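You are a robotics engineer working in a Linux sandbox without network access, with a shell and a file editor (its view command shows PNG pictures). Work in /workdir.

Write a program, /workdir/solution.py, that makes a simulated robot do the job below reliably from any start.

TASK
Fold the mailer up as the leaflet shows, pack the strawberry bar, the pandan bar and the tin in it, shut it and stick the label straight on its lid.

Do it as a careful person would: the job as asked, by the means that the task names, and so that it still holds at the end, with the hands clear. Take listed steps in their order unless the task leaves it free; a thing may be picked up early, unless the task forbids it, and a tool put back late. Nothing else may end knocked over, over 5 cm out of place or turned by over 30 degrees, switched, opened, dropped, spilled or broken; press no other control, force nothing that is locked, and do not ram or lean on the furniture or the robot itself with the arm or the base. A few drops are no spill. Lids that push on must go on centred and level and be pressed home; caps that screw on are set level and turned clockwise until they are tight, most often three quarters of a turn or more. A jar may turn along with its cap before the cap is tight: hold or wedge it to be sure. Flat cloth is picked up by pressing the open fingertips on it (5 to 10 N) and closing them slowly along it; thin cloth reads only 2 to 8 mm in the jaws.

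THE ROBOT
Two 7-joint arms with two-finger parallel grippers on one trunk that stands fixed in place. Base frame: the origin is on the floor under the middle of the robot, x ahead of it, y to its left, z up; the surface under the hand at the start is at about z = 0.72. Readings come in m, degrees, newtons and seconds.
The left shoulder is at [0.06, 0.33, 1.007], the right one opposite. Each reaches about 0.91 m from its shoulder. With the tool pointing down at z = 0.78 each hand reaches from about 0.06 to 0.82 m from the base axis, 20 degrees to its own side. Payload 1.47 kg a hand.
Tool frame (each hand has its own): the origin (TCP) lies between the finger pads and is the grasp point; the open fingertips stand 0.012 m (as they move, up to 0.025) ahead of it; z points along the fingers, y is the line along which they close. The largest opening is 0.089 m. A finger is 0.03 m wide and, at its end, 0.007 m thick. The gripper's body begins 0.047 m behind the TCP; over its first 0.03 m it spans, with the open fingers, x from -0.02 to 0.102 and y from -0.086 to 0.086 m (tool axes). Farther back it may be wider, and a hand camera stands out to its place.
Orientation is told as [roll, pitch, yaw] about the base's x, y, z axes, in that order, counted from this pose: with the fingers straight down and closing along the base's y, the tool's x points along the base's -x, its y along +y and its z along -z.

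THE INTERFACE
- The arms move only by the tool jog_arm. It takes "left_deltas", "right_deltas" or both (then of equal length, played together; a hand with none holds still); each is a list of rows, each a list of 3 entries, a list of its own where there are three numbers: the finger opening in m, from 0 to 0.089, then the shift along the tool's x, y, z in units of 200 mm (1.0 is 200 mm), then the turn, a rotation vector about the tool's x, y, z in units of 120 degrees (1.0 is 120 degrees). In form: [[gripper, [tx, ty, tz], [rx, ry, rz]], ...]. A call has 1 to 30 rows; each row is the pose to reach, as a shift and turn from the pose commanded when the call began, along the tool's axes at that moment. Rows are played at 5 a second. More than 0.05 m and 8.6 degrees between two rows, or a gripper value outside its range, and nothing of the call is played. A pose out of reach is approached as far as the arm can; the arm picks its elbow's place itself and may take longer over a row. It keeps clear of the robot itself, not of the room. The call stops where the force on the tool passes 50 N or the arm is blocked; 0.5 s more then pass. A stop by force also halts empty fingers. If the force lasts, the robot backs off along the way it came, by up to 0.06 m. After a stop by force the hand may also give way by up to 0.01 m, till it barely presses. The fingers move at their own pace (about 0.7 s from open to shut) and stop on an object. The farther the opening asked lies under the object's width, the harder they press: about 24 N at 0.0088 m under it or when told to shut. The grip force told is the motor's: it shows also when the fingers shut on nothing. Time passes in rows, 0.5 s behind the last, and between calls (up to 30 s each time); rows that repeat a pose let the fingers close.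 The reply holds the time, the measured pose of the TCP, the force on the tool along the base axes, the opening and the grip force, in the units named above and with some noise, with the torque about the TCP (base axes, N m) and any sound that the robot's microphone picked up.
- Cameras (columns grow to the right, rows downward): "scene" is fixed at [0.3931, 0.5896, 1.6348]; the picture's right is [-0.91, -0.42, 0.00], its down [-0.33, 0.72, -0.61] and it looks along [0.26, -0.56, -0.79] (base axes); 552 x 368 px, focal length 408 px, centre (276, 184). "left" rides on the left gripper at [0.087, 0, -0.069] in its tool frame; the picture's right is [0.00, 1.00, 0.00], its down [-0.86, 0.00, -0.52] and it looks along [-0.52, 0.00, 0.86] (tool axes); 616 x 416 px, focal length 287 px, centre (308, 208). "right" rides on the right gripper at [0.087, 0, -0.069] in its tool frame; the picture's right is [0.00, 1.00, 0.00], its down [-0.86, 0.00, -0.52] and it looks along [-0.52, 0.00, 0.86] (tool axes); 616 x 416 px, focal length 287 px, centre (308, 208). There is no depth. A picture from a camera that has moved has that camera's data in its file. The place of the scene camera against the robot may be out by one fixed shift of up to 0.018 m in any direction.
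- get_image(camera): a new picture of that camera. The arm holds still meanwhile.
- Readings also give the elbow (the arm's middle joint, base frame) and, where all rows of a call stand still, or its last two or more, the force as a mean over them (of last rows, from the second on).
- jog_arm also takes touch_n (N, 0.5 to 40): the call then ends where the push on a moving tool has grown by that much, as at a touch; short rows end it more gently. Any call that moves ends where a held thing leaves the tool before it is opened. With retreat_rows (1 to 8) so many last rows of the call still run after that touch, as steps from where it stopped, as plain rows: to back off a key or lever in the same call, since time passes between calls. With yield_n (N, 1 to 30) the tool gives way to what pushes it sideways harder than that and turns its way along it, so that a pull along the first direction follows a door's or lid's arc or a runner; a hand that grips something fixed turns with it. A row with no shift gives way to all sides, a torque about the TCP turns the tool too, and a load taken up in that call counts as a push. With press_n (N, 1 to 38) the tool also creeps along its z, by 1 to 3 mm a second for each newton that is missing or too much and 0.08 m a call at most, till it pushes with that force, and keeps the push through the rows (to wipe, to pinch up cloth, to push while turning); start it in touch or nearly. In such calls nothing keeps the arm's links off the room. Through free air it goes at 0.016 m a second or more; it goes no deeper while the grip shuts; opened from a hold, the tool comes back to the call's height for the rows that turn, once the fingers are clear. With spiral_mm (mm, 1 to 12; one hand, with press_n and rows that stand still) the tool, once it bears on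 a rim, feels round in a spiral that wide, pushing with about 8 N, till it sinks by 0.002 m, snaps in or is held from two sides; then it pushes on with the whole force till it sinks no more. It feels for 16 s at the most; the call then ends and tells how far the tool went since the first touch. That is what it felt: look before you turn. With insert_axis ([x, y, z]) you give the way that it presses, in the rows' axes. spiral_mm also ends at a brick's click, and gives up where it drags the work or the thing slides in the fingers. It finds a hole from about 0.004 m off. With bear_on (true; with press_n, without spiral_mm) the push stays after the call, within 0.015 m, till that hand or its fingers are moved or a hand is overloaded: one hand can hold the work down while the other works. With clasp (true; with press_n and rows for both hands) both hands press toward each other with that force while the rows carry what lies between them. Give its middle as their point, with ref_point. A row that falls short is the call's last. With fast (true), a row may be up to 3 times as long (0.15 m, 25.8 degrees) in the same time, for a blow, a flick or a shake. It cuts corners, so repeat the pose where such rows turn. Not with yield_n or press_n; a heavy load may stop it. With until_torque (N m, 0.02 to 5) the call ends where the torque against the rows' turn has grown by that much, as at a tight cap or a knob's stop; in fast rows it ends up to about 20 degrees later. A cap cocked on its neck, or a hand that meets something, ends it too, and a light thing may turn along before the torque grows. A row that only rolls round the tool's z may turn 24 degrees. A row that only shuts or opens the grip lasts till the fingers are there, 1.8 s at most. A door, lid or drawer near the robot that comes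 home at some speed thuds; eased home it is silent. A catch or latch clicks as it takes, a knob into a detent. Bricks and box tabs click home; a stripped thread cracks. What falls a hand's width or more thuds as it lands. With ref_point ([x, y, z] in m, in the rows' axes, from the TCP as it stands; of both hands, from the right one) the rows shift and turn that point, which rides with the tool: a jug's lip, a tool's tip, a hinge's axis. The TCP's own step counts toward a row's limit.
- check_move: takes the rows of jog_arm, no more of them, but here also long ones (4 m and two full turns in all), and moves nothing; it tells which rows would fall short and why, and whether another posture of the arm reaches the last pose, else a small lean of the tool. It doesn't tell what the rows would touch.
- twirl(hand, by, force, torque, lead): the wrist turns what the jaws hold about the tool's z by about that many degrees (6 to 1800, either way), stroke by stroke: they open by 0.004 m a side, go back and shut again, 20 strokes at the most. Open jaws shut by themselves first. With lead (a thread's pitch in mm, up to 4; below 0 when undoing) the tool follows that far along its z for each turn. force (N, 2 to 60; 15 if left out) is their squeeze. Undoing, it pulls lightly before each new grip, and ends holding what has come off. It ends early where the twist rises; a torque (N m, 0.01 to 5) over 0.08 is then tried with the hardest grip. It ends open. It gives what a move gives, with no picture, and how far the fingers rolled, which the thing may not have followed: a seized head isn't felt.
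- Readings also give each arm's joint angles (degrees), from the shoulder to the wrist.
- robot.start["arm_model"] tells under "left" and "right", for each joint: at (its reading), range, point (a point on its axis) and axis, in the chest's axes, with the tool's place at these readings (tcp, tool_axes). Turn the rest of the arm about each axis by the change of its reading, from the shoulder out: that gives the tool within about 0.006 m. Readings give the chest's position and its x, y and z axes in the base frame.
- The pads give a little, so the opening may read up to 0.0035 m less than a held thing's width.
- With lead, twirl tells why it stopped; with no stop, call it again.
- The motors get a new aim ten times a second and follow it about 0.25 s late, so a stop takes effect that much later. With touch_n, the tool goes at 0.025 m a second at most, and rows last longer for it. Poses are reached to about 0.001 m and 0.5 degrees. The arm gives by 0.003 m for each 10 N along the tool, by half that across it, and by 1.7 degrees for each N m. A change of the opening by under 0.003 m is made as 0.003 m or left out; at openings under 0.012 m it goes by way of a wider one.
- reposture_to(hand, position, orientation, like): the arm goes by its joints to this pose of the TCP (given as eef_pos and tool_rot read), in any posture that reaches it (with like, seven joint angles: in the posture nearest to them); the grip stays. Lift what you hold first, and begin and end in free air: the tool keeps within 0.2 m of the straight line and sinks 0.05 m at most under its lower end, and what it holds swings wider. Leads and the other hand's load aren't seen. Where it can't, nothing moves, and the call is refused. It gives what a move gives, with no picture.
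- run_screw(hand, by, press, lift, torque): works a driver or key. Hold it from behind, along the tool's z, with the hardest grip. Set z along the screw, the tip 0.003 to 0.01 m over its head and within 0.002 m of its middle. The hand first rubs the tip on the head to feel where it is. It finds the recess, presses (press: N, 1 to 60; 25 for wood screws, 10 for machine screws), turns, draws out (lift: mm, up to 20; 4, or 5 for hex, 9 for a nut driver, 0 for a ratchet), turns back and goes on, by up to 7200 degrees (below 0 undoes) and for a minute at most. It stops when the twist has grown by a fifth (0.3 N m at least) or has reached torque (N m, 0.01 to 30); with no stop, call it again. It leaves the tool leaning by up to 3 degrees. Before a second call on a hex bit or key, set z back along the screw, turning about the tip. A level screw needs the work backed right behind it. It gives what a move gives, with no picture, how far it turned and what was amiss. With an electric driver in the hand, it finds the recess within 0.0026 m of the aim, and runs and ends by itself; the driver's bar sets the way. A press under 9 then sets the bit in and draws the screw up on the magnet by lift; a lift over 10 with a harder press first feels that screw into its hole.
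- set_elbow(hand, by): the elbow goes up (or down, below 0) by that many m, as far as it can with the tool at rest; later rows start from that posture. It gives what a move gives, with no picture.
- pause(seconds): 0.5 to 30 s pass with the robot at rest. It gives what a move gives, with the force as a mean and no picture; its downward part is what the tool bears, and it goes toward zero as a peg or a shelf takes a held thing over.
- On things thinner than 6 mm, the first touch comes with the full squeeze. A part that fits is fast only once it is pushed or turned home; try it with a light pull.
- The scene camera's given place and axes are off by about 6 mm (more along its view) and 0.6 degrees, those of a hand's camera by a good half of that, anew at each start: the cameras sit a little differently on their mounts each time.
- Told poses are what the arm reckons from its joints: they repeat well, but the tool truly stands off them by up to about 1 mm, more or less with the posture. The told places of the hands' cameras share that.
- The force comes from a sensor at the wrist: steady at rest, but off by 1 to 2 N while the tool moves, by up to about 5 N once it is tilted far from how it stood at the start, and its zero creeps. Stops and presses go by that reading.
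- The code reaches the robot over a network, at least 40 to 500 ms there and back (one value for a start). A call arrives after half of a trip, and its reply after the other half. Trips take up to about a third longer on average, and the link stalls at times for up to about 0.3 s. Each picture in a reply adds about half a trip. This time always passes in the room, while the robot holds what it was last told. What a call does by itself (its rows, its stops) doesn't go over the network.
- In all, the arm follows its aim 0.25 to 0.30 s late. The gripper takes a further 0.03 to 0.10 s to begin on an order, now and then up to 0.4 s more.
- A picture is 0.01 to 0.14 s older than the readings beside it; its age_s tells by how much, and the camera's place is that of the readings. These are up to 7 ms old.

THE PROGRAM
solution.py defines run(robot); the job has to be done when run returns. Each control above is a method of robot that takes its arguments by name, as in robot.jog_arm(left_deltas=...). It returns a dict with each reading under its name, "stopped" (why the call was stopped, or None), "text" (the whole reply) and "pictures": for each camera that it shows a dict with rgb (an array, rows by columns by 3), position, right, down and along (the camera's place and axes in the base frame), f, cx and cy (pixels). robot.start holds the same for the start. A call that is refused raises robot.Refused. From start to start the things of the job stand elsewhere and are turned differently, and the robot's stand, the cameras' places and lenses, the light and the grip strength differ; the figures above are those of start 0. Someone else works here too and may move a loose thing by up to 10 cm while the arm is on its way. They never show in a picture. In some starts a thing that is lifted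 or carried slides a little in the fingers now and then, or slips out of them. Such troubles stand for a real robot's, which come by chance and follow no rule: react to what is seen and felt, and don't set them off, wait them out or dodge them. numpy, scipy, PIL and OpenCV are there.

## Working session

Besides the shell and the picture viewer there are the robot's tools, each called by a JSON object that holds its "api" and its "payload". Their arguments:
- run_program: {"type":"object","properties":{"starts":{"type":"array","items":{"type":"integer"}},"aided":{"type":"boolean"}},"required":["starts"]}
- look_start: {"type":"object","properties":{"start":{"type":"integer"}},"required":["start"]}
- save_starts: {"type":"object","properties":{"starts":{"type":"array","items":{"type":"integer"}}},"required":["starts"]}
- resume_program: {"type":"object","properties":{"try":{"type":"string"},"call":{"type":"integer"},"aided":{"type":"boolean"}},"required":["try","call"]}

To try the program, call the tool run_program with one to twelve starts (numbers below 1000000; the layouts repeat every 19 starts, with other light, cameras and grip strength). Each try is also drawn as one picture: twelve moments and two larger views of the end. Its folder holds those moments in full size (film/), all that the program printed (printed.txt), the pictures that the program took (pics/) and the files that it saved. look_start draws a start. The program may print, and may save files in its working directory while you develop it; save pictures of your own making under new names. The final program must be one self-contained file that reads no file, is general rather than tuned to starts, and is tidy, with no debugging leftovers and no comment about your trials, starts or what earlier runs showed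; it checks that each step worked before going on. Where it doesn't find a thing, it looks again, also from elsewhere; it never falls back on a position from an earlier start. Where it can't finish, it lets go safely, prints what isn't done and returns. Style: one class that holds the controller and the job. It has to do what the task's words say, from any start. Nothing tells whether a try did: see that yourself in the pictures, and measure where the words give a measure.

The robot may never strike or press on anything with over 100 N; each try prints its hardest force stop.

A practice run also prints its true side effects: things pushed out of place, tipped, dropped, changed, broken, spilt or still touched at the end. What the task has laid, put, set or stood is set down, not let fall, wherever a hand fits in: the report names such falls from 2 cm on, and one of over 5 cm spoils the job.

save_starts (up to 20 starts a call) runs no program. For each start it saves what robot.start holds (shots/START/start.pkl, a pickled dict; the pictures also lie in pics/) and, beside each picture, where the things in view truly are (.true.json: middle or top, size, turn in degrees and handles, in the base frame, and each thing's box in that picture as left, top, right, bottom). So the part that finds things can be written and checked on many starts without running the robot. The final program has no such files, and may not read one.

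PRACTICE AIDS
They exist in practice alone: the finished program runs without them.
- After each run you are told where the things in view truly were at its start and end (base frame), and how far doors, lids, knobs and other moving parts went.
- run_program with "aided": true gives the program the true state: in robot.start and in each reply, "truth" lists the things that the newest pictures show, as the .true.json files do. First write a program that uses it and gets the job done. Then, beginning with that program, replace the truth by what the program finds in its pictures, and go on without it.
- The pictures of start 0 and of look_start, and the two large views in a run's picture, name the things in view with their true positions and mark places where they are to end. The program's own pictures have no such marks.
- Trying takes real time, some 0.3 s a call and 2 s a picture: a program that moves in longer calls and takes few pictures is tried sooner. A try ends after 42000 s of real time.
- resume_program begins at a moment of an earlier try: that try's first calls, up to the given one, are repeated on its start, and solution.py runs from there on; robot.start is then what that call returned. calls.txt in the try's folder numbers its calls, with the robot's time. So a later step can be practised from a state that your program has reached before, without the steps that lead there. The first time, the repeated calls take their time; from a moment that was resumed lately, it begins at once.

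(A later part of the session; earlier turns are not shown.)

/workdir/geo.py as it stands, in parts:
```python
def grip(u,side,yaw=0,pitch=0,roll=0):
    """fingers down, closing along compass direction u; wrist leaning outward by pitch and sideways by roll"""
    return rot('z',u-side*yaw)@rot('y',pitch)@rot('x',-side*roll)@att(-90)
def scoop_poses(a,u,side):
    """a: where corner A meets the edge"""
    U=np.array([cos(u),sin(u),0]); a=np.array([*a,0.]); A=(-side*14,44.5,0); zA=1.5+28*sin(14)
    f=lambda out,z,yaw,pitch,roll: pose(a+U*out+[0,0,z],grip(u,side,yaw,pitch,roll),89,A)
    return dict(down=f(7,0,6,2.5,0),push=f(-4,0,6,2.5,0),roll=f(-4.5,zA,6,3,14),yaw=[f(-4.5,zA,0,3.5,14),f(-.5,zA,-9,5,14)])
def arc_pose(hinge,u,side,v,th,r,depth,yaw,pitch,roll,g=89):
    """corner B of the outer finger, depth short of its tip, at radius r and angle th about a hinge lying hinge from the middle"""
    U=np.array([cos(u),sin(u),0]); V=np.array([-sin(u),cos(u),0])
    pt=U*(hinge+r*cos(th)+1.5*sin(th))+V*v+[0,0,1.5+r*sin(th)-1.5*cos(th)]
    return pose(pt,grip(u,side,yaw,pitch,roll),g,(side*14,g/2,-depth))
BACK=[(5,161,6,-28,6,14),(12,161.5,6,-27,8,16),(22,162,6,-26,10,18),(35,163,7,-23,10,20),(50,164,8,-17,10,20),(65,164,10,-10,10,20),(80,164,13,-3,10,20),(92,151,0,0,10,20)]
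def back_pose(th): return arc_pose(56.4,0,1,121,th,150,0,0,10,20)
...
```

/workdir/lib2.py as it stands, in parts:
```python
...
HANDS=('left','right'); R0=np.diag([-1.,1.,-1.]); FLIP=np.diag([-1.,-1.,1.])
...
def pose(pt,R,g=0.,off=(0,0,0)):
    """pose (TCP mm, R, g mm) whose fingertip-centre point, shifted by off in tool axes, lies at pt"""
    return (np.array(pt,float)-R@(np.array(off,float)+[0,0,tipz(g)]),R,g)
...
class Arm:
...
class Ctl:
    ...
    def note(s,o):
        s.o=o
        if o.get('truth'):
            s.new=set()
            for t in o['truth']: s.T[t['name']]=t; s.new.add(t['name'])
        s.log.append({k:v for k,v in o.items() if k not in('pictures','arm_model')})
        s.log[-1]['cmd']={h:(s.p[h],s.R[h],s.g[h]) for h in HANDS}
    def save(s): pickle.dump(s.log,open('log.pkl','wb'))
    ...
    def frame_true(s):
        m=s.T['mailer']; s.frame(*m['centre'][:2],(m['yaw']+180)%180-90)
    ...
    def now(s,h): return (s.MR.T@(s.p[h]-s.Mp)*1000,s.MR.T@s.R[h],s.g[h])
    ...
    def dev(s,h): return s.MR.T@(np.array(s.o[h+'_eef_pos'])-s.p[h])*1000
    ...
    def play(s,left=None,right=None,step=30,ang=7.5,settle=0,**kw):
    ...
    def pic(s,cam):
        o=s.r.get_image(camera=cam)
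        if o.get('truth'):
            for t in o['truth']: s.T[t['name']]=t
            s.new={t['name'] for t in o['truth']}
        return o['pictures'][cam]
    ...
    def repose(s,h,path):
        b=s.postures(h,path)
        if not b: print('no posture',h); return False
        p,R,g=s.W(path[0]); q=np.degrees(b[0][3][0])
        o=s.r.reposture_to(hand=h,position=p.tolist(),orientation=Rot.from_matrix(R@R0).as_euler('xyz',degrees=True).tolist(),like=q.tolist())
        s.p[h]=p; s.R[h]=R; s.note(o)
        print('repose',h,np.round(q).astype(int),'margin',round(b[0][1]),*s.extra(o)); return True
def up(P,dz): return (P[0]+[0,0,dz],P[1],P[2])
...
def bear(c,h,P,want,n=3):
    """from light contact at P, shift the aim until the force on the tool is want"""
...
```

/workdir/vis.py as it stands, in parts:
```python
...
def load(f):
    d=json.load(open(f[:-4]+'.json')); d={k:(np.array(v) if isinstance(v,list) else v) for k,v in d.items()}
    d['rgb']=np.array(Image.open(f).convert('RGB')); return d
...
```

```bash
cd /workdir; ls; cat lib2.py; cat mk.sh
```

```text
e1.py
e2.py
e3.py
e4.py
geo.py
kin.py
lib0.py
lib1.py
lib2.py
mk.sh
model.py
pics
runs
shots
solution.py
start0
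tools_geo.py
tools_list.py
up.py
v
vis.py
import numpy as np, cv2, pickle
from scipy.spatial.transform import Rotation as Rot
np.set_printoptions(suppress=True)
HANDS=('left','right'); R0=np.diag([-1.,1.,-1.]); FLIP=np.diag([-1.,-1.,1.])
def rot(axis,deg):
    a=np.eye(3)['xyz'.index(axis)] if isinstance(axis,str) else np.array(axis,float)/np.linalg.norm(axis)
    t=np.radians(deg); K=np.array([[0,-a[2],a[1]],[a[2],0,-a[0]],[-a[1],a[0],0]])
    return np.eye(3)+np.sin(t)*K+(1-np.cos(t))*K@K
def rpy(r,p,y): return Rot.from_euler('xyz',[r,p,y],degrees=True).as_matrix()@R0
def tipz(g): return -29.9+np.sqrt(55.**2-(g/2-9)**2)
def att(yaw,lean=0,toward=0):
    t=np.radians(toward)
    return rot([-np.sin(t),np.cos(t),0],lean)@rot('z',yaw)@R0
def sin(a): return np.sin(np.radians(a))
def cos(a): return np.cos(np.radians(a))
def pose(pt,R,g=0.,off=(0,0,0)):
    """pose (TCP mm, R, g mm) whose fingertip-centre point, shifted by off in tool axes, lies at pt"""
    return (np.array(pt,float)-R@(np.array(off,float)+[0,0,tipz(g)]),R,g)
def moved(P,Q,t=(0,0,0),flip=False):
    return (Q@P[0]+np.array(t,float),Q@P[1]@(FLIP if flip else np.eye(3)),P[2])
class Arm:
    def __init__(s,start,h):
        m=start['arm_model'][h]; c=np.array(start['chest position'])
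        s.at=np.radians(m['at']); s.lim=np.radians(m['range']); s.pt=np.array(m['point'])+c
        s.ax=np.array(m['axis']); s.ax/=np.linalg.norm(s.ax,axis=1)[:,None]
        s.tcp=np.array(m['tcp'])+c; s.R=Rot.from_matrix(np.array(m['tool_axes']).T).as_matrix()
        s.K=np.array([[[0,-a[2],a[1]],[a[2],0,-a[0]],[-a[1],a[0],0]] for a in s.ax]); s.K2=s.K@s.K
    def fk(s,q):
        d=(q-s.at)[:,None,None]; Q=np.eye(3)+np.sin(d)*s.K+(1-np.cos(d))*s.K2
        R=np.eye(3); t=np.zeros(3); P=np.empty((7,3));A=np.empty((7,3))
        for i in range(7):
            P[i]=R@s.pt[i]+t; A[i]=R@s.ax[i]; R=R@Q[i]; t=P[i]-R@s.pt[i]
        return R@s.tcp+t,R@s.R,P,A
    def ik(s,p,R,q,rest=None,n=40):
        q=np.array(q,float)
        for _ in range(n):
            x,Q,P,A=s.fk(q)
            e=np.r_[p-x,0.3*cv2.Rodrigues(R@Q.T)[0][:,0]]
            J=np.vstack([np.cross(A,x-P).T,0.3*A.T])
            Ji=J.T@np.linalg.inv(J@J.T+1e-4*np.eye(6)); d=Ji@e
            if rest is not None:
                z=0.3*(rest-q)*[0,0,1,0,.3,0,0]; d+=z-Ji@(J@z)
            m=np.abs(d).max()
            q=np.clip(q+d*min(1,0.3/max(m,1e-9)),s.lim[:,0]+0.02,s.lim[:,1]-0.02)
            if m<2e-3: break
        return q,np.linalg.norm(e)
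class Ctl:
    def __init__(s,robot):
        s.r=robot; s.o=robot.start
        s.p={};s.R={};s.g={}; s.log=[]
        for h in HANDS:
            s.sync(h); s.g[h]=min(89,robot.start[h+'_grip_width']*1000+0.3)
        s.T={}; s.new=set(); s.note(robot.start)
        s.MR=np.eye(3); s.Mp=np.zeros(3)
        s.arm={k:Arm(robot.start,k) for k in HANDS} if 'arm_model' in robot.start else pickle.load(open('/workdir/arms.pkl','rb'))
    def note(s,o):
        s.o=o
        if o.get('truth'):
            s.new=set()
            for t in o['truth']: s.T[t['name']]=t; s.new.add(t['name'])
        s.log.append({k:v for k,v in o.items() if k not in('pictures','arm_model')})
        s.log[-1]['cmd']={h:(s.p[h],s.R[h],s.g[h]) for h in HANDS}
    def save(s): pickle.dump(s.log,open('log.pkl','wb'))
    def frame(s,x,y,yaw): s.MR=rot('z',yaw); s.Mp=np.array([x,y,0.72])
    def frame_true(s):
        m=s.T['mailer']; s.frame(*m['centre'][:2],(m['yaw']+180)%180-90)
    def sync(s,h):
        s.p[h]=np.array(s.o[h+'_eef_pos']); s.R[h]=rpy(*s.o[h+'_tool_rot'])
    def W(s,P): return (s.Mp+s.MR@P[0]/1000,s.MR@P[1],P[2])
    def now(s,h): return (s.MR.T@(s.p[h]-s.Mp)*1000,s.MR.T@s.R[h],s.g[h])
    def F(s,h): return s.MR.T@np.array(s.o[h+'_contact_force'])
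    def dev(s,h): return s.MR.T@(np.array(s.o[h+'_eef_pos'])-s.p[h])*1000
    def rows(s,W,step,ang):
        n=max(len(w) for w in W.values())
        for w in W.values(): w+= [w[-1]]*(n-len(w))
        cur={h:(s.p[h],s.R[h],s.g[h]) for h in W}; rows={h:[] for h in W}
        for i in range(n):
            k=1
            for h in W:
                p,R,g=W[h][i]
                k=max(k,np.ceil(np.linalg.norm(p-cur[h][0])*1000/step-1e-6),np.ceil(Rot.from_matrix(cur[h][1].T@R).magnitude()*57.3/ang-1e-3))
            for h in W:
                p,R,g=W[h][i]; w=Rot.from_matrix(cur[h][1].T@R).as_rotvec()
                for j in range(1,int(k)+1):
                    rows[h].append((cur[h][0]+(p-cur[h][0])*j/k,cur[h][1]@Rot.from_rotvec(w*j/k).as_matrix(),g))
                cur[h]=W[h][i]
        return rows
    def play(s,left=None,right=None,step=30,ang=7.5,settle=0,**kw):
        W={h:[s.W(P) for P in w] for h,w in (('left',left),('right',right)) if w}
        rows=s.rows(W,step,ang)
        for h in W: rows[h]+=[rows[h][-1]]*settle
        N=len(next(iter(rows.values()))); per=int(np.ceil(N/np.ceil(N/22)))
        for a in range(0,N,per):
            args={}
            for h in W:
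                args[h+'_deltas']=[[float(g)/1000,(s.R[h].T@(p-s.p[h])/0.2).tolist(),(Rot.from_matrix(s.R[h].T@R).as_rotvec(degrees=True)/120).tolist()] for p,R,g in rows[h][a:a+per]]
            o=s.r.jog_arm(**args,**kw)
            for h in W: s.p[h],s.R[h],s.g[h]=rows[h][a:a+per][-1]
            s.note(o)
            short='out of reach' in o['text'] or 'would meet' in o['text']
            if o['stopped'] or short or 'press_n' in kw:
                if not('touch_n' in kw or 'press_n' in kw) or short: print('!!',s.extra(o)[-1][:230])
                for h in W: s.sync(h)
                if 'press_n' not in kw or o['stopped']: return False
        return True
    def extra(s,o):
        return [l for l in o['text'].split('\n') if not l.startswith(('left_','right_','chest','time_s','stops so')) and 'joints allow' not in l]
    def angles(s):
        return ' '.join(f"{n[7:].replace(' wall','').replace('left ','L').replace('right ','R').replace(' ','')}={s.T[n]['now']:.0f}" for n in sorted(s.new) if 'now' in s.T[n] and abs(s.T[n]['now'])>0.6)
    def S(s,tag,h='right'):
        m=s.T['mailer']; d=s.dev(h)
        c=s.MR.T@(np.array(m['centre'])-s.Mp)*1000
        f=lambda v,n=1:' '.join(f'{x:.{n}f}' for x in v)
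        print(f"{tag}: F {f(s.F(h))} d {f(d)} g {s.o[h+'_grip_width']*1000:.1f}/{s.o[h+'_finger_force']:.0f} |",s.angles(),'|',*([f(c,0),m['yaw'],m['tilt'] or ''] if 'mailer' in s.new else []))
    def pic(s,cam):
        o=s.r.get_image(camera=cam)
        if o.get('truth'):
            for t in o['truth']: s.T[t['name']]=t
            s.new={t['name'] for t in o['truth']}
        return o['pictures'][cam]
    def postures(s,h,path):
        """start postures from which the path can be followed, best first"""
        A=s.arm[h]; Ws=[s.W(P) for P in path]; out=[]
        p=Ws[0][0]; az=np.degrees(np.arctan2(p[1]-A.pt[0][1],p[0]-A.pt[0][0]))*A.ax[0][2]
        for j5,j6 in ((0,70),(90,70),(-90,70)):
          for j7 in (-120,0,120):
            q=np.radians([az,10,0,100,j5,j6,j7]); rest=np.radians([az,10,0,100,j5,j6,j7]); qs=[]; err=0
            for p,R,g in Ws:
                q,e=A.ik(p,R,q,rest if not qs else None); qs.append(q); err=max(err,e)
                if err>0.003: break
            if err>0.003: continue
            qs=np.array(qs); margin=np.degrees(np.minimum(qs-A.lim[:,0],A.lim[:,1]-qs)).min()
            jump=np.degrees(np.abs(np.diff(qs,axis=0)).max()) if len(qs)>1 else 0
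            out.append((min(margin,35)-0.05*np.degrees(abs(qs[:,4]).mean()+abs(qs[:,2]).mean()),margin,jump,qs))
        return sorted(out,key=lambda t:-t[0])
    def repose(s,h,path):
        b=s.postures(h,path)
        if not b: print('no posture',h); return False
        p,R,g=s.W(path[0]); q=np.degrees(b[0][3][0])
        o=s.r.reposture_to(hand=h,position=p.tolist(),orientation=Rot.from_matrix(R@R0).as_euler('xyz',degrees=True).tolist(),like=q.tolist())
        s.p[h]=p; s.R[h]=R; s.note(o)
        print('repose',h,np.round(q).astype(int),'margin',round(b[0][1]),*s.extra(o)); return True
def up(P,dz): return (P[0]+[0,0,dz],P[1],P[2])
def shifted(P,d): return (P[0]+np.array(d,float),P[1],P[2])
def bear(c,h,P,want,n=3):
    """from light contact at P, shift the aim until the force on the tool is want"""
    want=np.array(want,float); u=c.MR.T@(c.W(P)[0]-c.arm[h].pt[0]); u[2]=0; u/=np.linalg.norm(u)
    d=-(np.array([0,0,.5])+0.25*u)*want[2]*0.8
    for i in range(n):
        c.play(**{h:[shifted(P,d)]},step=4,settle=1); c.S('  bear',h)
        e=want-c.F(h)
        if np.linalg.norm(e)<2.5: break
        d=d-0.45*e-0.25*u*e[2]-np.array([0,0,.25])*(u@e)
    return shifted(P,d)
#!/bin/bash
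cat lib2.py "$@" > solution.py
```

```bash
cd /workdir; cat model.py; echo ------; cat geo.py; echo ------; cat e3.py
```

```text
exec(open('/workdir/lib2.py').read())
import json,glob
def _mir(p): return [(x,-y) for x,y in p]
def _rect(x0,x1,y0,y1): return [(x0,y0),(x1,y0),(x1,y1),(x0,y1)]
PAN={'floor':(None,None,None,_rect(-56.4,56.4,-93,93)),
 'front':('floor',(-56.4,0),(0,1,0),_rect(-131,-56.4,-90,90)),
 'back':('floor',(56.4,0),(0,-1,0),_rect(56.4,131.7,-90,90)),
 'lid':('back',(131.7,0),(0,-1,0),_rect(131.7,241.5,-82,82)),
 'tuck':('lid',(241.5,0),(0,-1,0),[(241.5,-77.5),(290,-77.5),(304,-71.5),(310,-57.5),(310,57.5),(304,71.5),(290,77.5),(241.5,77.5)])}
for S,s in (('L',1),('R',-1)):
    m=(lambda p:p) if s>0 else _mir; ax=(s,0,0)
    ear=[(58.5,89.8),(129,89.8),(127.5,117),(113.5,142),(58.5,142)]
    PAN[S+'be']=('back',(0,s*89.8),ax,m(ear)); PAN[S+'fe']=('front',(0,s*89.8),ax,m([(-x,y) for x,y in ear]))
    PAN[S+'o']=('floor',(0,s*93),ax,m(_rect(-57.5,57.5,93,168.4)))
    PAN[S+'t']=(S+'o',(0,s*168.4),ax,m(_rect(-54,54,168.4,175.2)))
    PAN[S+'i']=(S+'t',(0,s*175.2),ax,m([(-53.5,175.2),(53.5,175.2),(50.5,248.5),(-50.5,248.5)]))
    PAN[S+'w']=('lid',(0,s*81.8),ax,m([(134.5,81.8),(235,81.8),(212,147.5),(180,147.5),(160,130),(144,108)]))
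def frames(A):
    T={}
    for n,(par,h,ax,poly) in PAN.items():
        if par is None: T[n]=(np.eye(3),np.zeros(3)); continue
        R,t=T[par]; Q=rot(ax,A.get(n,0)); c=np.array([*h,1.5]); T[n]=(R@Q,t+R@(c-Q@c))
    return T
def at(A,n,x,y,z=1.5):
    R,t=frames(A)[n]; return R@[x,y,z]+t
def poly_sd(poly,X):
    P=np.array(poly,float); E=np.roll(P,-1,0)-P; D=X[:,None,:]-P
    t=np.clip((D*E).sum(2)/(E*E).sum(1),0,1); d=np.linalg.norm(D-t[...,None]*E,axis=2).min(1)
    cr=E[:,0]*D[...,1]-E[:,1]*D[...,0]; ins=(cr>0).all(1)|(cr<0).all(1)
    return np.where(ins,-d,d)
def hand_boxes(g):
    z=tipz(g); B={}
    for s in (1,-1):
        k='+' if s>0 else '-'; y=lambda a,b:sorted((s*a,s*b))
        B['tip'+k]=((-15.5,15.5),y(g/2,g/2+6.5),(z-11,z)); B['fin'+k]=((-16,16),y(g/2,g/2+12),(z-42,z-11))
        B['lnk'+k]=((-19,19),y(g/2+4,g/2+27),(z-56,z-38)); B['knu'+k]=((-19,19),y(max(0,g/2-12),50+g*.41),(min(z-76,-55),z-54))
    B['palm']=((-28,28),(-51,51),(-70,-47)); B['body']=((-38,38),(-51,51),(-150,-70))
    B['box']=((-60,-35),(-18,18),(-125,-85)); B['cam']=((72,112),(-20,20),(-103,-68)); B['stalk']=((38,85),(-6,6),(-140,-100))
    B['flange']=((-42,42),(-42,42),(-215,-150))
    return {k:np.array(v,float) for k,v in B.items()}
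def box_pts(b,step):
    ax=[np.linspace(lo,hi,max(2,int(np.ceil((hi-lo)/step))+1)) for lo,hi in b]
    G=np.stack(np.meshgrid(*ax,indexing='ij'),-1).reshape(-1,3)
    return G[((G==b[:,0])|(G==b[:,1])).any(1)]
_hp={}
def hand_pts(g):
    g=round(g)
    if g not in _hp:
        L=[(k,box_pts(b,5 if k[:3] in('tip','fin') else 10)) for k,b in hand_boxes(g).items()]
        _hp[g]=(np.vstack([p for _,p in L]),np.array(sum([[k]*len(p) for k,p in L],[])))
    return _hp[g]
def box_sd(b,X):
    q=np.maximum(b[:,0]-X,X-b[:,1]); return np.linalg.norm(np.maximum(q,0),axis=1)+np.minimum(q.max(1),0)
def hand_sd(P,X,skip=()):
    Y=(X-P[0])@P[1]; best=(1e9,'')
    for k,b in hand_boxes(P[2]).items():
        if k[:3] not in skip: best=min(best,(box_sd(b,Y).min(),k))
    return best
_pp={}
def pan_pts(n):
    if n not in _pp:
        P=np.array(PAN[n][3],float); G=np.stack(np.meshgrid(np.arange(P[:,0].min(),P[:,0].max(),6),np.arange(P[:,1].min(),P[:,1].max(),6)),-1).reshape(-1,2)
        G=G[poly_sd(P,G)<0]; E=[np.linspace(a,b,int(np.linalg.norm(b-a)/3)+2) for a,b in zip(P,np.roll(P,-1,0))]
        G=np.vstack([G]+E); _pp[n]=np.c_[G,np.full(len(G),1.5)]
    return _pp[n]
def clear(P,A,other=None,contact=(),lim=8):
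    """list of (clearance,what) below lim"""
    out=[]; T=frames(A); H,names=hand_pts(P[2]); X=H@P[1].T+P[0]
    for n,(R,t) in T.items():
        d,k=hand_sd(P,pan_pts(n)@R.T+t,('tip','fin') if n in contact else ())
        if d-1.5<lim and not(n not in contact and k[:3]=='tip' and abs(R[2,2])>.999 and t[2]<1 and d>-1): out.append((round(d-1.5),k+'/'+n))
    m=np.array([k[:3] not in('tip','fin') for k in names]); i=np.argmin(np.where(m,X[:,2],1e9))
    if X[i,2]<lim+3: out.append((round(X[i,2]),names[i]+'/table'))
    if other is not None:
        d,k=hand_sd(other,X)
        if d<lim+15: out.append((round(d),'other '+k))
    return sorted(out)
def layouts():
    L={}
    for i in range(19):
        T={}
        for f in glob.glob(f'/workdir/shots/{i}/pics/*.true.json'):
            for t in json.load(open(f))['things']: T[t['name']]=t
        L[i]=T
    return L
def draw(items,views=((-60,25),(0,0),(-90,0),(0,90)),sc=0.9,size=(400,330),ctr=(0,0,80)):
    """items: (angles, [hand poses]); one row of views each"""
    rows=[]
    for A,Hs,*tag in items:
        F=[]
        for n,(R,t) in frames(A).items(): F.append((np.c_[np.array(PAN[n][3]),np.full(len(PAN[n][3]),1.5)]@R.T+t,(190,150,100)))
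        for j,P in enumerate(Hs):
            for k,b in hand_boxes(P[2]).items():
                for a in range(3):
                    for e in (0,1):
                        u,v=[i for i in range(3) if i!=a]; q=np.zeros((4,3)); q[:,a]=b[a,e]; q[:,u]=b[u,[0,1,1,0]]; q[:,v]=b[v,[0,0,1,1]]
                        F.append((q@P[1].T+P[0],(90,90,90) if k in('cam','stalk') else [(120,160,230),(230,130,130)][j]))
        ims=[]
        for az,el in views:
            V=np.array([[0,-1,0],[0,0,-1],[1,0,0]])@rot('y',-el)@rot('z',-az); im=np.full((size[1],size[0],3),255,np.uint8); zb=np.full(im.shape[:2],1e9)
            yy,xx=np.mgrid[:size[1],:size[0]]
            for q,col in F:
                c=(q-ctr)@V.T*sc+[size[0]/2,size[1]/2,0]; n=np.cross(c[1]-c[0],c[2]-c[0]); n/=np.linalg.norm(n)+1e-9
                m=np.zeros(zb.shape,np.uint8); cv2.fillPoly(m,[np.round(c[:,:2]).astype(np.int32)],1); cv2.polylines(m,[np.round(c[:,:2]).astype(np.int32)],True,2)
                z=np.clip(c[0,2]-((xx-c[0,0])*n[0]+(yy-c[0,1])*n[1])/(n[2] if abs(n[2])>1e-3 else 1e-3),c[:,2].min(),c[:,2].max())-(m==2)*1.5
                w=(m>0)&(z<zb); zb[w]=z[w]; im[w&(m==1)]=np.array(col)*(0.65+0.35*abs(n[2])); im[w&(m==2)]=40
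            if tag: cv2.putText(im,str(tag[0]),(3,14),0,0.5,(0,0,0),1)
            ims.append(im)
        rows.append(np.hstack(ims))
    from PIL import Image; Image.fromarray(np.vstack(rows)).save('/workdir/v/a.png')
------
def grip(u,side,yaw=0,pitch=0,roll=0):
    """fingers down, closing along compass direction u; wrist leaning outward by pitch and sideways by roll"""
    return rot('z',u-side*yaw)@rot('y',pitch)@rot('x',-side*roll)@att(-90)
def scoop_poses(a,u,side):
    """a: where corner A meets the edge"""
    U=np.array([cos(u),sin(u),0]); a=np.array([*a,0.]); A=(-side*14,44.5,0); zA=1.5+28*sin(14)
    f=lambda out,z,yaw,pitch,roll: pose(a+U*out+[0,0,z],grip(u,side,yaw,pitch,roll),89,A)
    return dict(down=f(7,0,6,2.5,0),push=f(-4,0,6,2.5,0),roll=f(-4.5,zA,6,3,14),yaw=[f(-4.5,zA,0,3.5,14),f(-.5,zA,-9,5,14)])
def arc_pose(hinge,u,side,v,th,r,depth,yaw,pitch,roll,g=89):
    """corner B of the outer finger, depth short of its tip, at radius r and angle th about a hinge lying hinge from the middle"""
    U=np.array([cos(u),sin(u),0]); V=np.array([-sin(u),cos(u),0])
    pt=U*(hinge+r*cos(th)+1.5*sin(th))+V*v+[0,0,1.5+r*sin(th)-1.5*cos(th)]
    return pose(pt,grip(u,side,yaw,pitch,roll),g,(side*14,g/2,-depth))
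BACK=[(5,161,6,-28,6,14),(12,161.5,6,-27,8,16),(22,162,6,-26,10,18),(35,163,7,-23,10,20),(50,164,8,-17,10,20),(65,164,10,-10,10,20),(80,164,13,-3,10,20),(92,151,0,0,10,20)]
def back_pose(th): return arc_pose(56.4,0,1,121,th,150,0,0,10,20)
FRONT=[(12,71,6,-9,5,14,89),(20,71.5,6,-8,7,14,89),(30,72,6,-6,12,12,89),(40,73.5,8,-2,20,8,89),(47,74,8,0,25,6,70),(54,74,9,0,28,5,50),(62,74,10,0,30,5,30),(70,63,0,0,32,5,20)]
def front_pose(th): return arc_pose(56.4,180,1,-48,th,63,0,0,min(45,32+(th-70)/5),5,20)
def ear_pose(sx,sy,psi,phi,r=44,z=44,lean=48,tilt=0):
    """closed fingertips just outside the ear at fold angle psi, its wall standing at phi"""
    e=np.array([sx*cos(phi),0,sin(phi)]); n=np.array([-sx*sin(phi),0,cos(phi)]); y=np.array([0,sy,0])
    d=y*cos(psi)+n*sin(psi); out=y*sin(psi)-n*cos(psi)
    return np.array([sx*56.4,sy*89.8,1.5])+e*z+d*r,out
def pinch_front(phi,v=55,r=50,roll=30,g=0):
    return pose(np.array([-56.4-r*cos(phi),-v,1.5+r*sin(phi)]),grip(180,1,0,90-phi,roll),g)
def touching(pt,out,R,g=0):
    """pose whose fingertips touch, from the side out, the plane through pt"""
    n=R.T@out; c=np.array([13.5*np.tanh(8*n[0]),(g/2+4)*np.tanh(8*n[1]),2.5])
    return pose(pt+2.5*out,R,g,-c*[1,1,1])
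def ear_path(sx,sy):
    """poses that fold an ear; the far finger hooks a back ear from the front, under the lid's wing"""
    out=[]
    if sx>0: T=[(-28,76,66,44,-30,22,40),(-28,76,40,42,-30,22,40),(-5,86,38,40,-30,22,40),(20,90,37,40,-28,22,40),(45,90,37,36,-24,22,40),(68,90,36,32,-22,20,30),(88,88,36,30,-20,18,12),(100,86,36,28,-20,18,0),(116,83,36,26,-20,16,0),(132,80,36,26,-20,14,0),(148,77,36,26,-20,12,0)]
    else: T=[(p,88,37,36,0,18,0) for p in (-22,-22,0,22,45,68,90,105,120,135,148)]
    for psi,phi,r,z,pitch,roll,g in T:
        pt,n=ear_pose(sx,sy,psi,phi,r,z); R=grip(0,sy,0,pitch,roll); k=R.T@n
        back=-(g/2+6.5)*np.tanh(4*k[1]) if (sx<0 or psi>90) else g/2
        out.append(pose(pt+1.5*n,R,g,(-sy*15,back,0)))
    return out
------
def run(robot):
    c=Ctl(robot); c.frame_true(); S=c.S
    try: go(c,S,robot)
    finally: c.save()
def go(c,S,robot):
    Rr=att(180,25,0); G=89; PT=2.5
    def Rl(yaw,pitch,roll): return rot('z',yaw)@rot('y',-pitch)@rot('x',-roll)@att(270)
    A=(-14,-44.5,0); yA=-48; yB=yA+28; roll=14
    def P(a,r,dz=6,l=roll,yw=-8,pt=PT,g=G): return pose([-56.4-r*cos(a),yB,r*sin(a)],Rl(yw,pt,l),g,(14,-g/2,-dz))
    def Q(a,r=66): return pose([-56.4-r*cos(a)-1.5*sin(a),yB,1.5+r*sin(a)-1.5*cos(a)],Rl(0,25,0),30,(14,-15,0))
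    p0=pose([-137,yA,0.3],Rl(6,PT,0),G,A); h0=pose([30,-25,8.5],Rr,70)
    c.repose('right',[up(p0,150),p0,P(20,71),Q(90),Q(170)])
    c.repose('left',[up(moved(h0,np.eye(3),[40,100,0]),150),h0])
    c.play(left=[up(h0,30)],right=[up(p0,15)])
    c.play(left=[h0],right=[p0],step=4); bear(c,'left',h0,[2,0,28],2)
    c.pic('left'); c.pic('right')
    c.play(right=[pose([-126.5,yA,0.3],Rl(6,PT,0),G,A)],step=3); S('push')
    zA=1.5+28*sin(roll)
    c.play(right=[pose([-126,yA,zA],Rl(6,PT,roll),G,A)],step=5,ang=4); S('roll')
    c.play(right=[pose([-126,yA,zA],Rl(0,PT,roll),G,A),pose([-130,yA,zA],Rl(-8,PT,roll),G,A)],step=5,ang=3); S('yaw')
    c.play(right=[P(a,r) for a,r in ((12,71),(20,71),(30,72))],step=8); S('30')
    c.play(right=[P(35,73,7,7,-4,14),P(40,74,8,0,0,25)],step=8); S('40')
    c.play(right=[P(40,74,8,0,0,25,g) for g in np.linspace(85,30,12)],step=8); S('g')
    c.play(right=[P(a,74,8,0,0,25,30) for a in (50,60,70)],step=8); S('70')
    if c.T['mailer front wall']['now']<40: return
    lo=70
    for hi in (90,120,150,176):
        c.play(right=[Q(a) for a in np.linspace(lo,hi,int((hi-lo)/10)+1)],step=12,settle=1); S(f'{hi}')
        lo=int(hi*0.55-12)
        c.play(right=[Q(a) for a in np.linspace(hi,(hi+lo)/2,4)],step=12,settle=1); S('   half')
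        c.play(right=[Q(a) if a>=65 else P(a,74,8,0,0,25,30) for a in np.linspace((hi+lo)/2,lo,4)],step=12,settle=1); S('   rest')
        c.play(right=[Q(a) if a>=65 else P(a,74,8,0,0,25,30) for a in np.linspace(lo,max(lo,70),4)],step=12); lo=max(lo,70)
    c.note(robot.pause(seconds=20)); S('end')
    c.pic('right'); c.pic('scene')
```

View /workdir/start0/pics/000_scene.png

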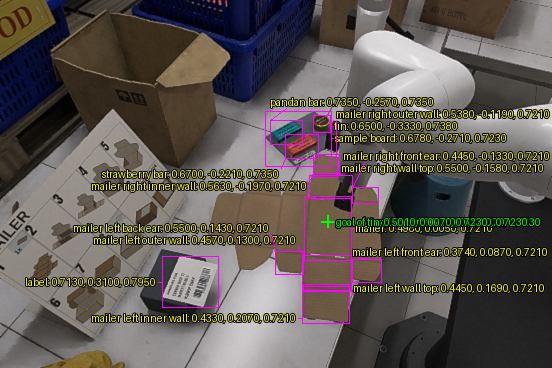

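```bash
cd /workdir; ls runs | tail -3; ls runs/024_start8; head -8 runs/024_start8/calls.txt; python3 - <<'E'
import pickle
s=pickle.load(open('shots/8/start.pkl','rb'))
print(s.keys())
import json
for t in json.load(open('shots/8/pics/000_scene.true.json'))['things']: print(t)
E
```

```text
022_start8
023_start8
024_start8
calls.txt
film
film.png
log.pkl
pics
printed.txt
solution.py
1 2.8 s reposture_to
2 7.1 s reposture_to
3 8.9 s jog_arm
4 11.1 s jog_arm
5 12.7 s jog_arm
6 13.9 s jog_arm
7 14.0 s get_image
8 14.1 s get_image
dict_keys(['stopped', 'text', 'time_s', 'left_eef_pos', 'left_tool_rot', 'left_contact_force', 'left_wrist_torque', 'left_grip_width', 'left_finger_force', 'left_joint angles', 'left_elbow', 'right_eef_pos', 'right_tool_rot', 'right_contact_force', 'right_wrist_torque', 'right_grip_width', 'right_finger_force', 'right_joint angles', 'right_elbow', 'chest position', 'chest axes', 'pictures', 'arm_model'])
{'name': 'mailer', 'centre': [0.415, 0.062, 0.721], 'size': [0.186, 0.113, 0.003], 'yaw': -90.0, 'tilt': 0, 'foot_top_z': [0.72, 0.723], 'box': [312, 209, 388, 276]}
{'name': 'strawberry bar', 'centre': [0.591, -0.286, 0.735], 'size': [0.099, 0.042, 0.018], 'yaw': 170.0, 'tilt': 0, 'foot_top_z': [0.726, 0.744], 'box': [311, 136, 347, 156]}
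{'name': 'mailer inside', 'top': [0.419, 0.062, 0.723], 'size': [0.142, 0.086], 'yaw': -90.0}
{'name': 'pandan bar', 'centre': [0.58, -0.359, 0.735], 'size': [0.099, 0.042, 0.018], 'yaw': 173.0, 'tilt': 0, 'foot_top_z': [0.726, 0.744], 'box': [322, 126, 358, 145]}
{'name': 'tin', 'centre': [0.479, -0.305, 0.738], 'size': [0.052, 0.052, 0.025], 'yaw': 172.0, 'tilt': 0, 'foot_top_z': [0.726, 0.751], 'box': [359, 142, 379, 158]}
{'name': 'label', 'centre': [0.549, 0.342, 0.795], 'size': [0.1, 0.092, 0.0], 'yaw': -88.0, 'tilt': 0, 'foot_top_z': [0.794, 0.796], 'box': [195, 255, 269, 310]}
{'name': 'mailer left back ear', 'centre': [0.508, 0.177, 0.721], 'handles': [[0.504, 0.196, 0.721]], 'moves': 'turns', 'axis': [1.0, -0.01, 0.0], 'pivot': [0.51, 0.151, 0.721], 'now': 0.0, 'shut_open': [90.0, 0.0], 'box': [275, 247, 311, 273]}
{'name': 'mailer left lid wing', 'centre': [0.601, 0.171, 0.721], 'handles': [[0.612, 0.201, 0.721]], 'moves': 'turns', 'axis': [1.0, -0.01, 0.0], 'pivot': [0.6, 0.143, 0.721], 'now': 0.0, 'shut_open': [90.0, 0.0], 'box': [233, 231, 279, 257]}
{'name': 'mailer back wall', 'centre': [0.509, 0.061, 0.721], 'moves': 'turns', 'axis': [-0.01, -1.0, 0.0], 'pivot': [0.471, 0.062, 0.721], 'now': -0.0, 'shut_open': [90.0, 0.0], 'box': [279, 201, 340, 258]}
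{'name': 'mailer left outer wall', 'centre': [0.415, 0.193, 0.721], 'moves': 'turns', 'axis': [1.0, -0.01, 0.0], 'pivot': [0.415, 0.155, 0.721], 'now': -0.0, 'shut_open': [90.0, 0.0], 'box': [297, 258, 365, 302]}
{'name': 'mailer left wall top', 'centre': [0.416, 0.234, 0.721], 'moves': 'turns', 'axis': [1.0, -0.01, 0.0], 'pivot': [0.416, 0.23, 0.721], 'now': 0.0, 'shut_open': [90.0, 0.0], 'box': [298, 283, 352, 303]}
{'name': 'mailer lid', 'centre': [0.601, 0.061, 0.721], 'moves': 'turns', 'axis': [-0.01, -1.0, 0.0], 'pivot': [0.546, 0.061, 0.721], 'now': -0.0, 'shut_open': [90.0, 0.0], 'box': [235, 192, 309, 245]}
{'name': 'label feeder', 'centre': [0.586, 0.343, 0.757], 'size': [0.12, 0.118, 0.075], 'yaw': -88.0, 'tilt': 0, 'foot_top_z': [0.72, 0.795], 'box': [168, 246, 254, 336]}
{'name': 'mailer left inner wall', 'centre': [0.416, 0.274, 0.721], 'handles': [[0.416, 0.303, 0.721]], 'moves': 'turns', 'axis': [1.0, -0.01, 0.0], 'pivot': [0.416, 0.237, 0.721], 'now': 0.0, 'shut_open': [90.0, 0.0], 'box': [283, 285, 351, 333]}
{'name': 'mailer left front ear', 'centre': [0.323, 0.178, 0.721], 'handles': [[0.327, 0.197, 0.721]], 'moves': 'turns', 'axis': [1.0, -0.01, 0.0], 'pivot': [0.32, 0.152, 0.721], 'now': -0.0, 'shut_open': [90.0, 0.0], 'box': [360, 274, 402, 302]}
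{'name': 'mailer tuck flap', 'centre': [0.69, 0.06, 0.721], 'handles': [[0.716, 0.06, 0.721]], 'moves': 'turns', 'axis': [-0.01, -1.0, 0.0], 'pivot': [0.656, 0.061, 0.721], 'now': -0.0, 'shut_open': [90.0, 0.0], 'box': [213, 188, 266, 229]}
```

```bash
cd /workdir; cat > dev.py <<'E'
class Counted:
    def __init__(s,r,n): s.__dict__.update(r=r,n=n)
    def __getattr__(s,k):
        v=getattr(s.r,k)
        if k in('start','Refused'): return v
        def f(**kw):
            o=v(**kw); s.n+=1; return o
        return f
KEEP=('p','R','g','T','MR','Mp','arm','v')
def run(robot):
    r=Counted(robot,0); c=Ctl.__new__(Ctl)
    if RESUME:
        st=pickle.load(open(f'/workdir/runs/{RESUME}/state_{STAGES[0].split(":")[0]}.pkl','rb'))
        c.r=r; r.n=st['n']; c.log=[]; c.new=set(); c.o=robot.start
        for k in KEEP: setattr(c,k,st[k])
        c.arm={h:Arm(st['arm'],h) for h in HANDS}; c.arm0=st['arm']; c.note(robot.start)
    else:
        c.__init__(r); c.v={}; c.frame_true(); c.arm0={k:robot.start[k] for k in('arm_model','chest position')}
    def mark(name):
        st={k:getattr(c,k) for k in KEEP}; st['arm']=c.arm0; st['n']=r.n
        pickle.dump(st,open(f'state_{name}.pkl','wb')); print(f'== {name} @{r.n} t={c.o["time_s"]:.0f}')
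    try:
        for name in STAGES:
            a=name.split(':'); mark(a[0])
            if a[-1]=='stop' or globals()['st_'+a[0]](c) is False: break
    finally: c.save()
E
cat > mk.sh <<'E'
#!/bin/bash
# mk.sh "stage stage next:stop" [run folder]
cd /workdir
cat lib2.py geo.py st.py dev.py > solution.py
python3 -c "print('STAGES=%r; RESUME=%r'%('$1'.split(),'$2'))" >> solution.py
python3 -m py_compile solution.py
if [ -n "$2" ]; then python3 -c "
import pickle;print('call',pickle.load(open('runs/$2/state_'+'$1'.split()[0]+'.pkl','rb'))['n'])"; fi
E
cat > st.py <<'E'
def st_back(c):
    S=c.S
    sp=scoop_poses((230.4,95),19.3,1)
    h0=pose([-35,-10,8.0],grip(180,1,0,42,0),0)
    path=[arc_pose(56.4,0,1,121,*t) for t in BACK]
    c.repose('left',[up(sp['down'],150),sp['down'],path[0],path[-1],back_pose(125),back_pose(160)])
    c.repose('right',[up(h0,150),h0])
    c.play(left=[up(sp['down'],15)],right=[up(h0,20)])
    c.play(right=[up(h0,-6)],step=4,touch_n=3); S('touch'); h0=c.now('right')
    h0=bear(c,'right',h0,[0,0,26],2)
    c.pic('left')
    c.play(left=[up(sp['down'],.3)],step=4); S('down','left')
    c.play(left=[up(sp['push'],.3)],step=3); S('push','left')
    c.play(left=[sp['roll']],step=5,ang=4); S('roll','left')
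    c.play(left=sp['yaw'],step=5,ang=3); S('yaw','left')
    c.play(left=path[:1],step=6,ang=4); S('5','left')
    c.play(left=path[1:3],step=10); S('22','left')
    c.pic('left')
    c.play(left=path[3:5],step=15); S('50','left')
    c.play(left=path[5:],step=15); S('92','left')
    c.play(left=[back_pose(t) for t in (100,110,120)],step=15); S('120','left')
    c.pic('left'); c.pic('scene')
E
./mk.sh "back next:stop"
```

```text
(no output)
```

{"api": "run_program", "payload": {"starts": [8], "aided": true}}

```text
start 8: the program ran to its end; ended at 33 s after 19 calls; force stops 0; side effects: mailer is still touched; picture: runs/025_start8/film.png
truly, at the start (base frame, m): mailer middle [0.415, 0.062, 0.721], turned -90.0 degrees; strawberry bar middle [0.591, -0.286, 0.735], turned 170.0 degrees; mailer inside top [0.419, 0.062, 0.723], turned -90.0 degrees; pandan bar middle [0.58, -0.359, 0.735], turned 173.0 degrees; tin middle [0.479, -0.305, 0.738], turned 172.0 degrees; label middle [0.549, 0.342, 0.795], turned -88.0 degrees; mailer left back ear middle [0.508, 0.177, 0.721], turned to 0.0 degrees (shut 90.0, open 0.0); mailer left lid wing middle [0.601, 0.171, 0.721], turned to 0.0 degrees (shut 90.0, open 0.0); mailer back wall middle [0.509, 0.061, 0.721], turned to -0.0 degrees (shut 90.0, open 0.0); mailer left outer wall middle [0.415, 0.193, 0.721], turned to -0.0 degrees (shut 90.0, open 0.0); mailer left wall top middle [0.416, 0.234, 0.721], turned to 0.0 degrees (shut 90.0, open 0.0); mailer lid middle [0.601, 0.061, 0.721], turned to -0.0 degrees (shut 90.0, open 0.0); label feeder middle [0.586, 0.343, 0.757], turned -88.0 degrees; mailer left inner wall middle [0.416, 0.274, 0.721], turned to 0.0 degrees (shut 90.0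, open 0.0); mailer left front ear middle [0.323, 0.178, 0.721], turned to -0.0 degrees (shut 90.0, open 0.0); mailer tuck flap middle [0.69, 0.06, 0.721], turned to -0.0 degrees (shut 90.0, open 0.0)
truly, at the end (base frame, m): mailer middle [0.415, 0.062, 0.721], turned -90.0 degrees; strawberry bar middle [0.591, -0.286, 0.735], turned 170.0 degrees; mailer inside top [0.419, 0.062, 0.723], turned -90.0 degrees; pandan bar middle [0.58, -0.359, 0.735], turned 173.0 degrees; tin middle [0.479, -0.305, 0.738], turned 172.0 degrees; label middle [0.549, 0.342, 0.795], turned -88.0 degrees; mailer front wall middle [0.321, 0.062, 0.722], turned to 0.0 degrees (shut 90.0, open 0.0); mailer right front ear middle [0.321, -0.053, 0.722], turned to 0.0 degrees (shut 90.0, open 0.0); mailer right outer wall middle [0.414, -0.069, 0.722], turned to 0.0 degrees (shut 90.0, open 0.0); mailer left front ear middle [0.323, 0.177, 0.722], turned to 0.0 degrees (shut 90.0, open 0.0); mailer back wall middle [0.509, 0.061, 0.722], turned to 0.0 degrees (shut 90.0, open 0.0); mailer left outer wall middle [0.415, 0.193, 0.722], turned to 0.0 degrees (shut 90.0, open 0.0); mailer right wall top middle [0.414, -0.11, 0.722], turned to -0.0 degrees (shut 90.0, open 0.0); mailer left wall top middle [0.416, 0.234, 0.722], turned to -0.0 degrees (shut 90.0, open 0.0); mailer right back ear middle [0.507, -0.054, 0.722], turned to 0.0 degrees (shut 90.0, open 0.0); mailer left back ear middle [0.508, 0.176, 0.722], turned to 0.0 degrees (shut 90.0, open 0.0)
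truly, parts that move: mailer left back ear turns from 90 (shut) to 0 (open) degrees: 0 at the start, 0 to 0 on the way, 0 at the end; mailer left lid wing turns from 90 (shut) to 0 (open) degrees: 0 at the start, 0 to 0.1 on the way, -0 at the end; mailer back wall turns from 90 (shut) to 0 (open) degrees: -0 at the start, -0 to 0.4 on the way, 0 at the end; mailer left outer wall turns from 90 (shut) to 0 (open) degrees: -0 at the start, -0 to -0 on the way, 0 at the end; mailer left wall top turns from 90 (shut) to 0 (open) degrees: 0 at the start, 0 to 0 on the way, -0 at the end; mailer lid turns from 90 (shut) to 0 (open) degrees: -0 at the start, -0 to 0.1 on the way, -0 at the end; mailer left inner wall turns from 90 (shut) to 0 (open) degrees: 0 at the start, 0 to 0 on the way, 0 at the end; mailer left front ear turns from 90 (shut) to 0 (open) degrees: -0 at the start, -0 to -0 on the way, 0 at the end
== back @0 t=0
repose left [ 17  25   0  97   1  60 119] margin 17
repose right [ 72  25   4 112 119 -51  30] margin 44
touch: F 0.5 0.1 0.6 d 0.0 0.0 0.0 g 0.0/19 |  | 0 0 1 -90.0 
  bear: F 4.1 2.8 16.6 d 2.7 3.6 9.9 g 0.0/19 |  | 0 0 1 -90.0 
  bear: F 2.7 2.8 22.8 d 2.3 4.1 12.9 g 0.0/18 |  | 0 0 1 -90.0 
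down: F -0.1 -0.1 0.1 d -0.3 0.7 0.2 g 88.9/0 |  | 0 0 1 -90.0 
push: F 3.5 0.7 0.1 d 2.1 1.3 1.7 g 88.9/0 |  | 0 0 1 -90.0 
roll: F 1.0 -2.0 2.6 d -0.0 -1.9 1.9 g 88.9/0 |  | 0 0 1 -90.0 
yaw: F 0.9 1.8 2.0 d -0.0 1.5 1.6 g 88.9/0 |  | 0 0 1 -90.0 
5: F -0.1 0.5 0.0 d -0.8 0.5 0.3 g 88.9/0 |  | 0 0 1 -90.0 
22: F -0.2 0.4 0.0 d -0.3 0.4 -0.0 g 88.9/0 |  | 0 0 1 -90.0 
50: F 0.1 0.4 -0.3 d -0.9 0.5 -0.5 g 88.9/0 |  | 0 0 1 -90.0 
92: F 0.0 0.1 -0.1 d -0.7 0.8 -0.3 g 88.9/0 |  | 0 0 1 -90.0 
120: F 0.1 0.2 -0.3 d -0.7 0.5 -0.3 g 88.9/0 |  | 0 0 1 -90.0 
== next @19 t=33
```

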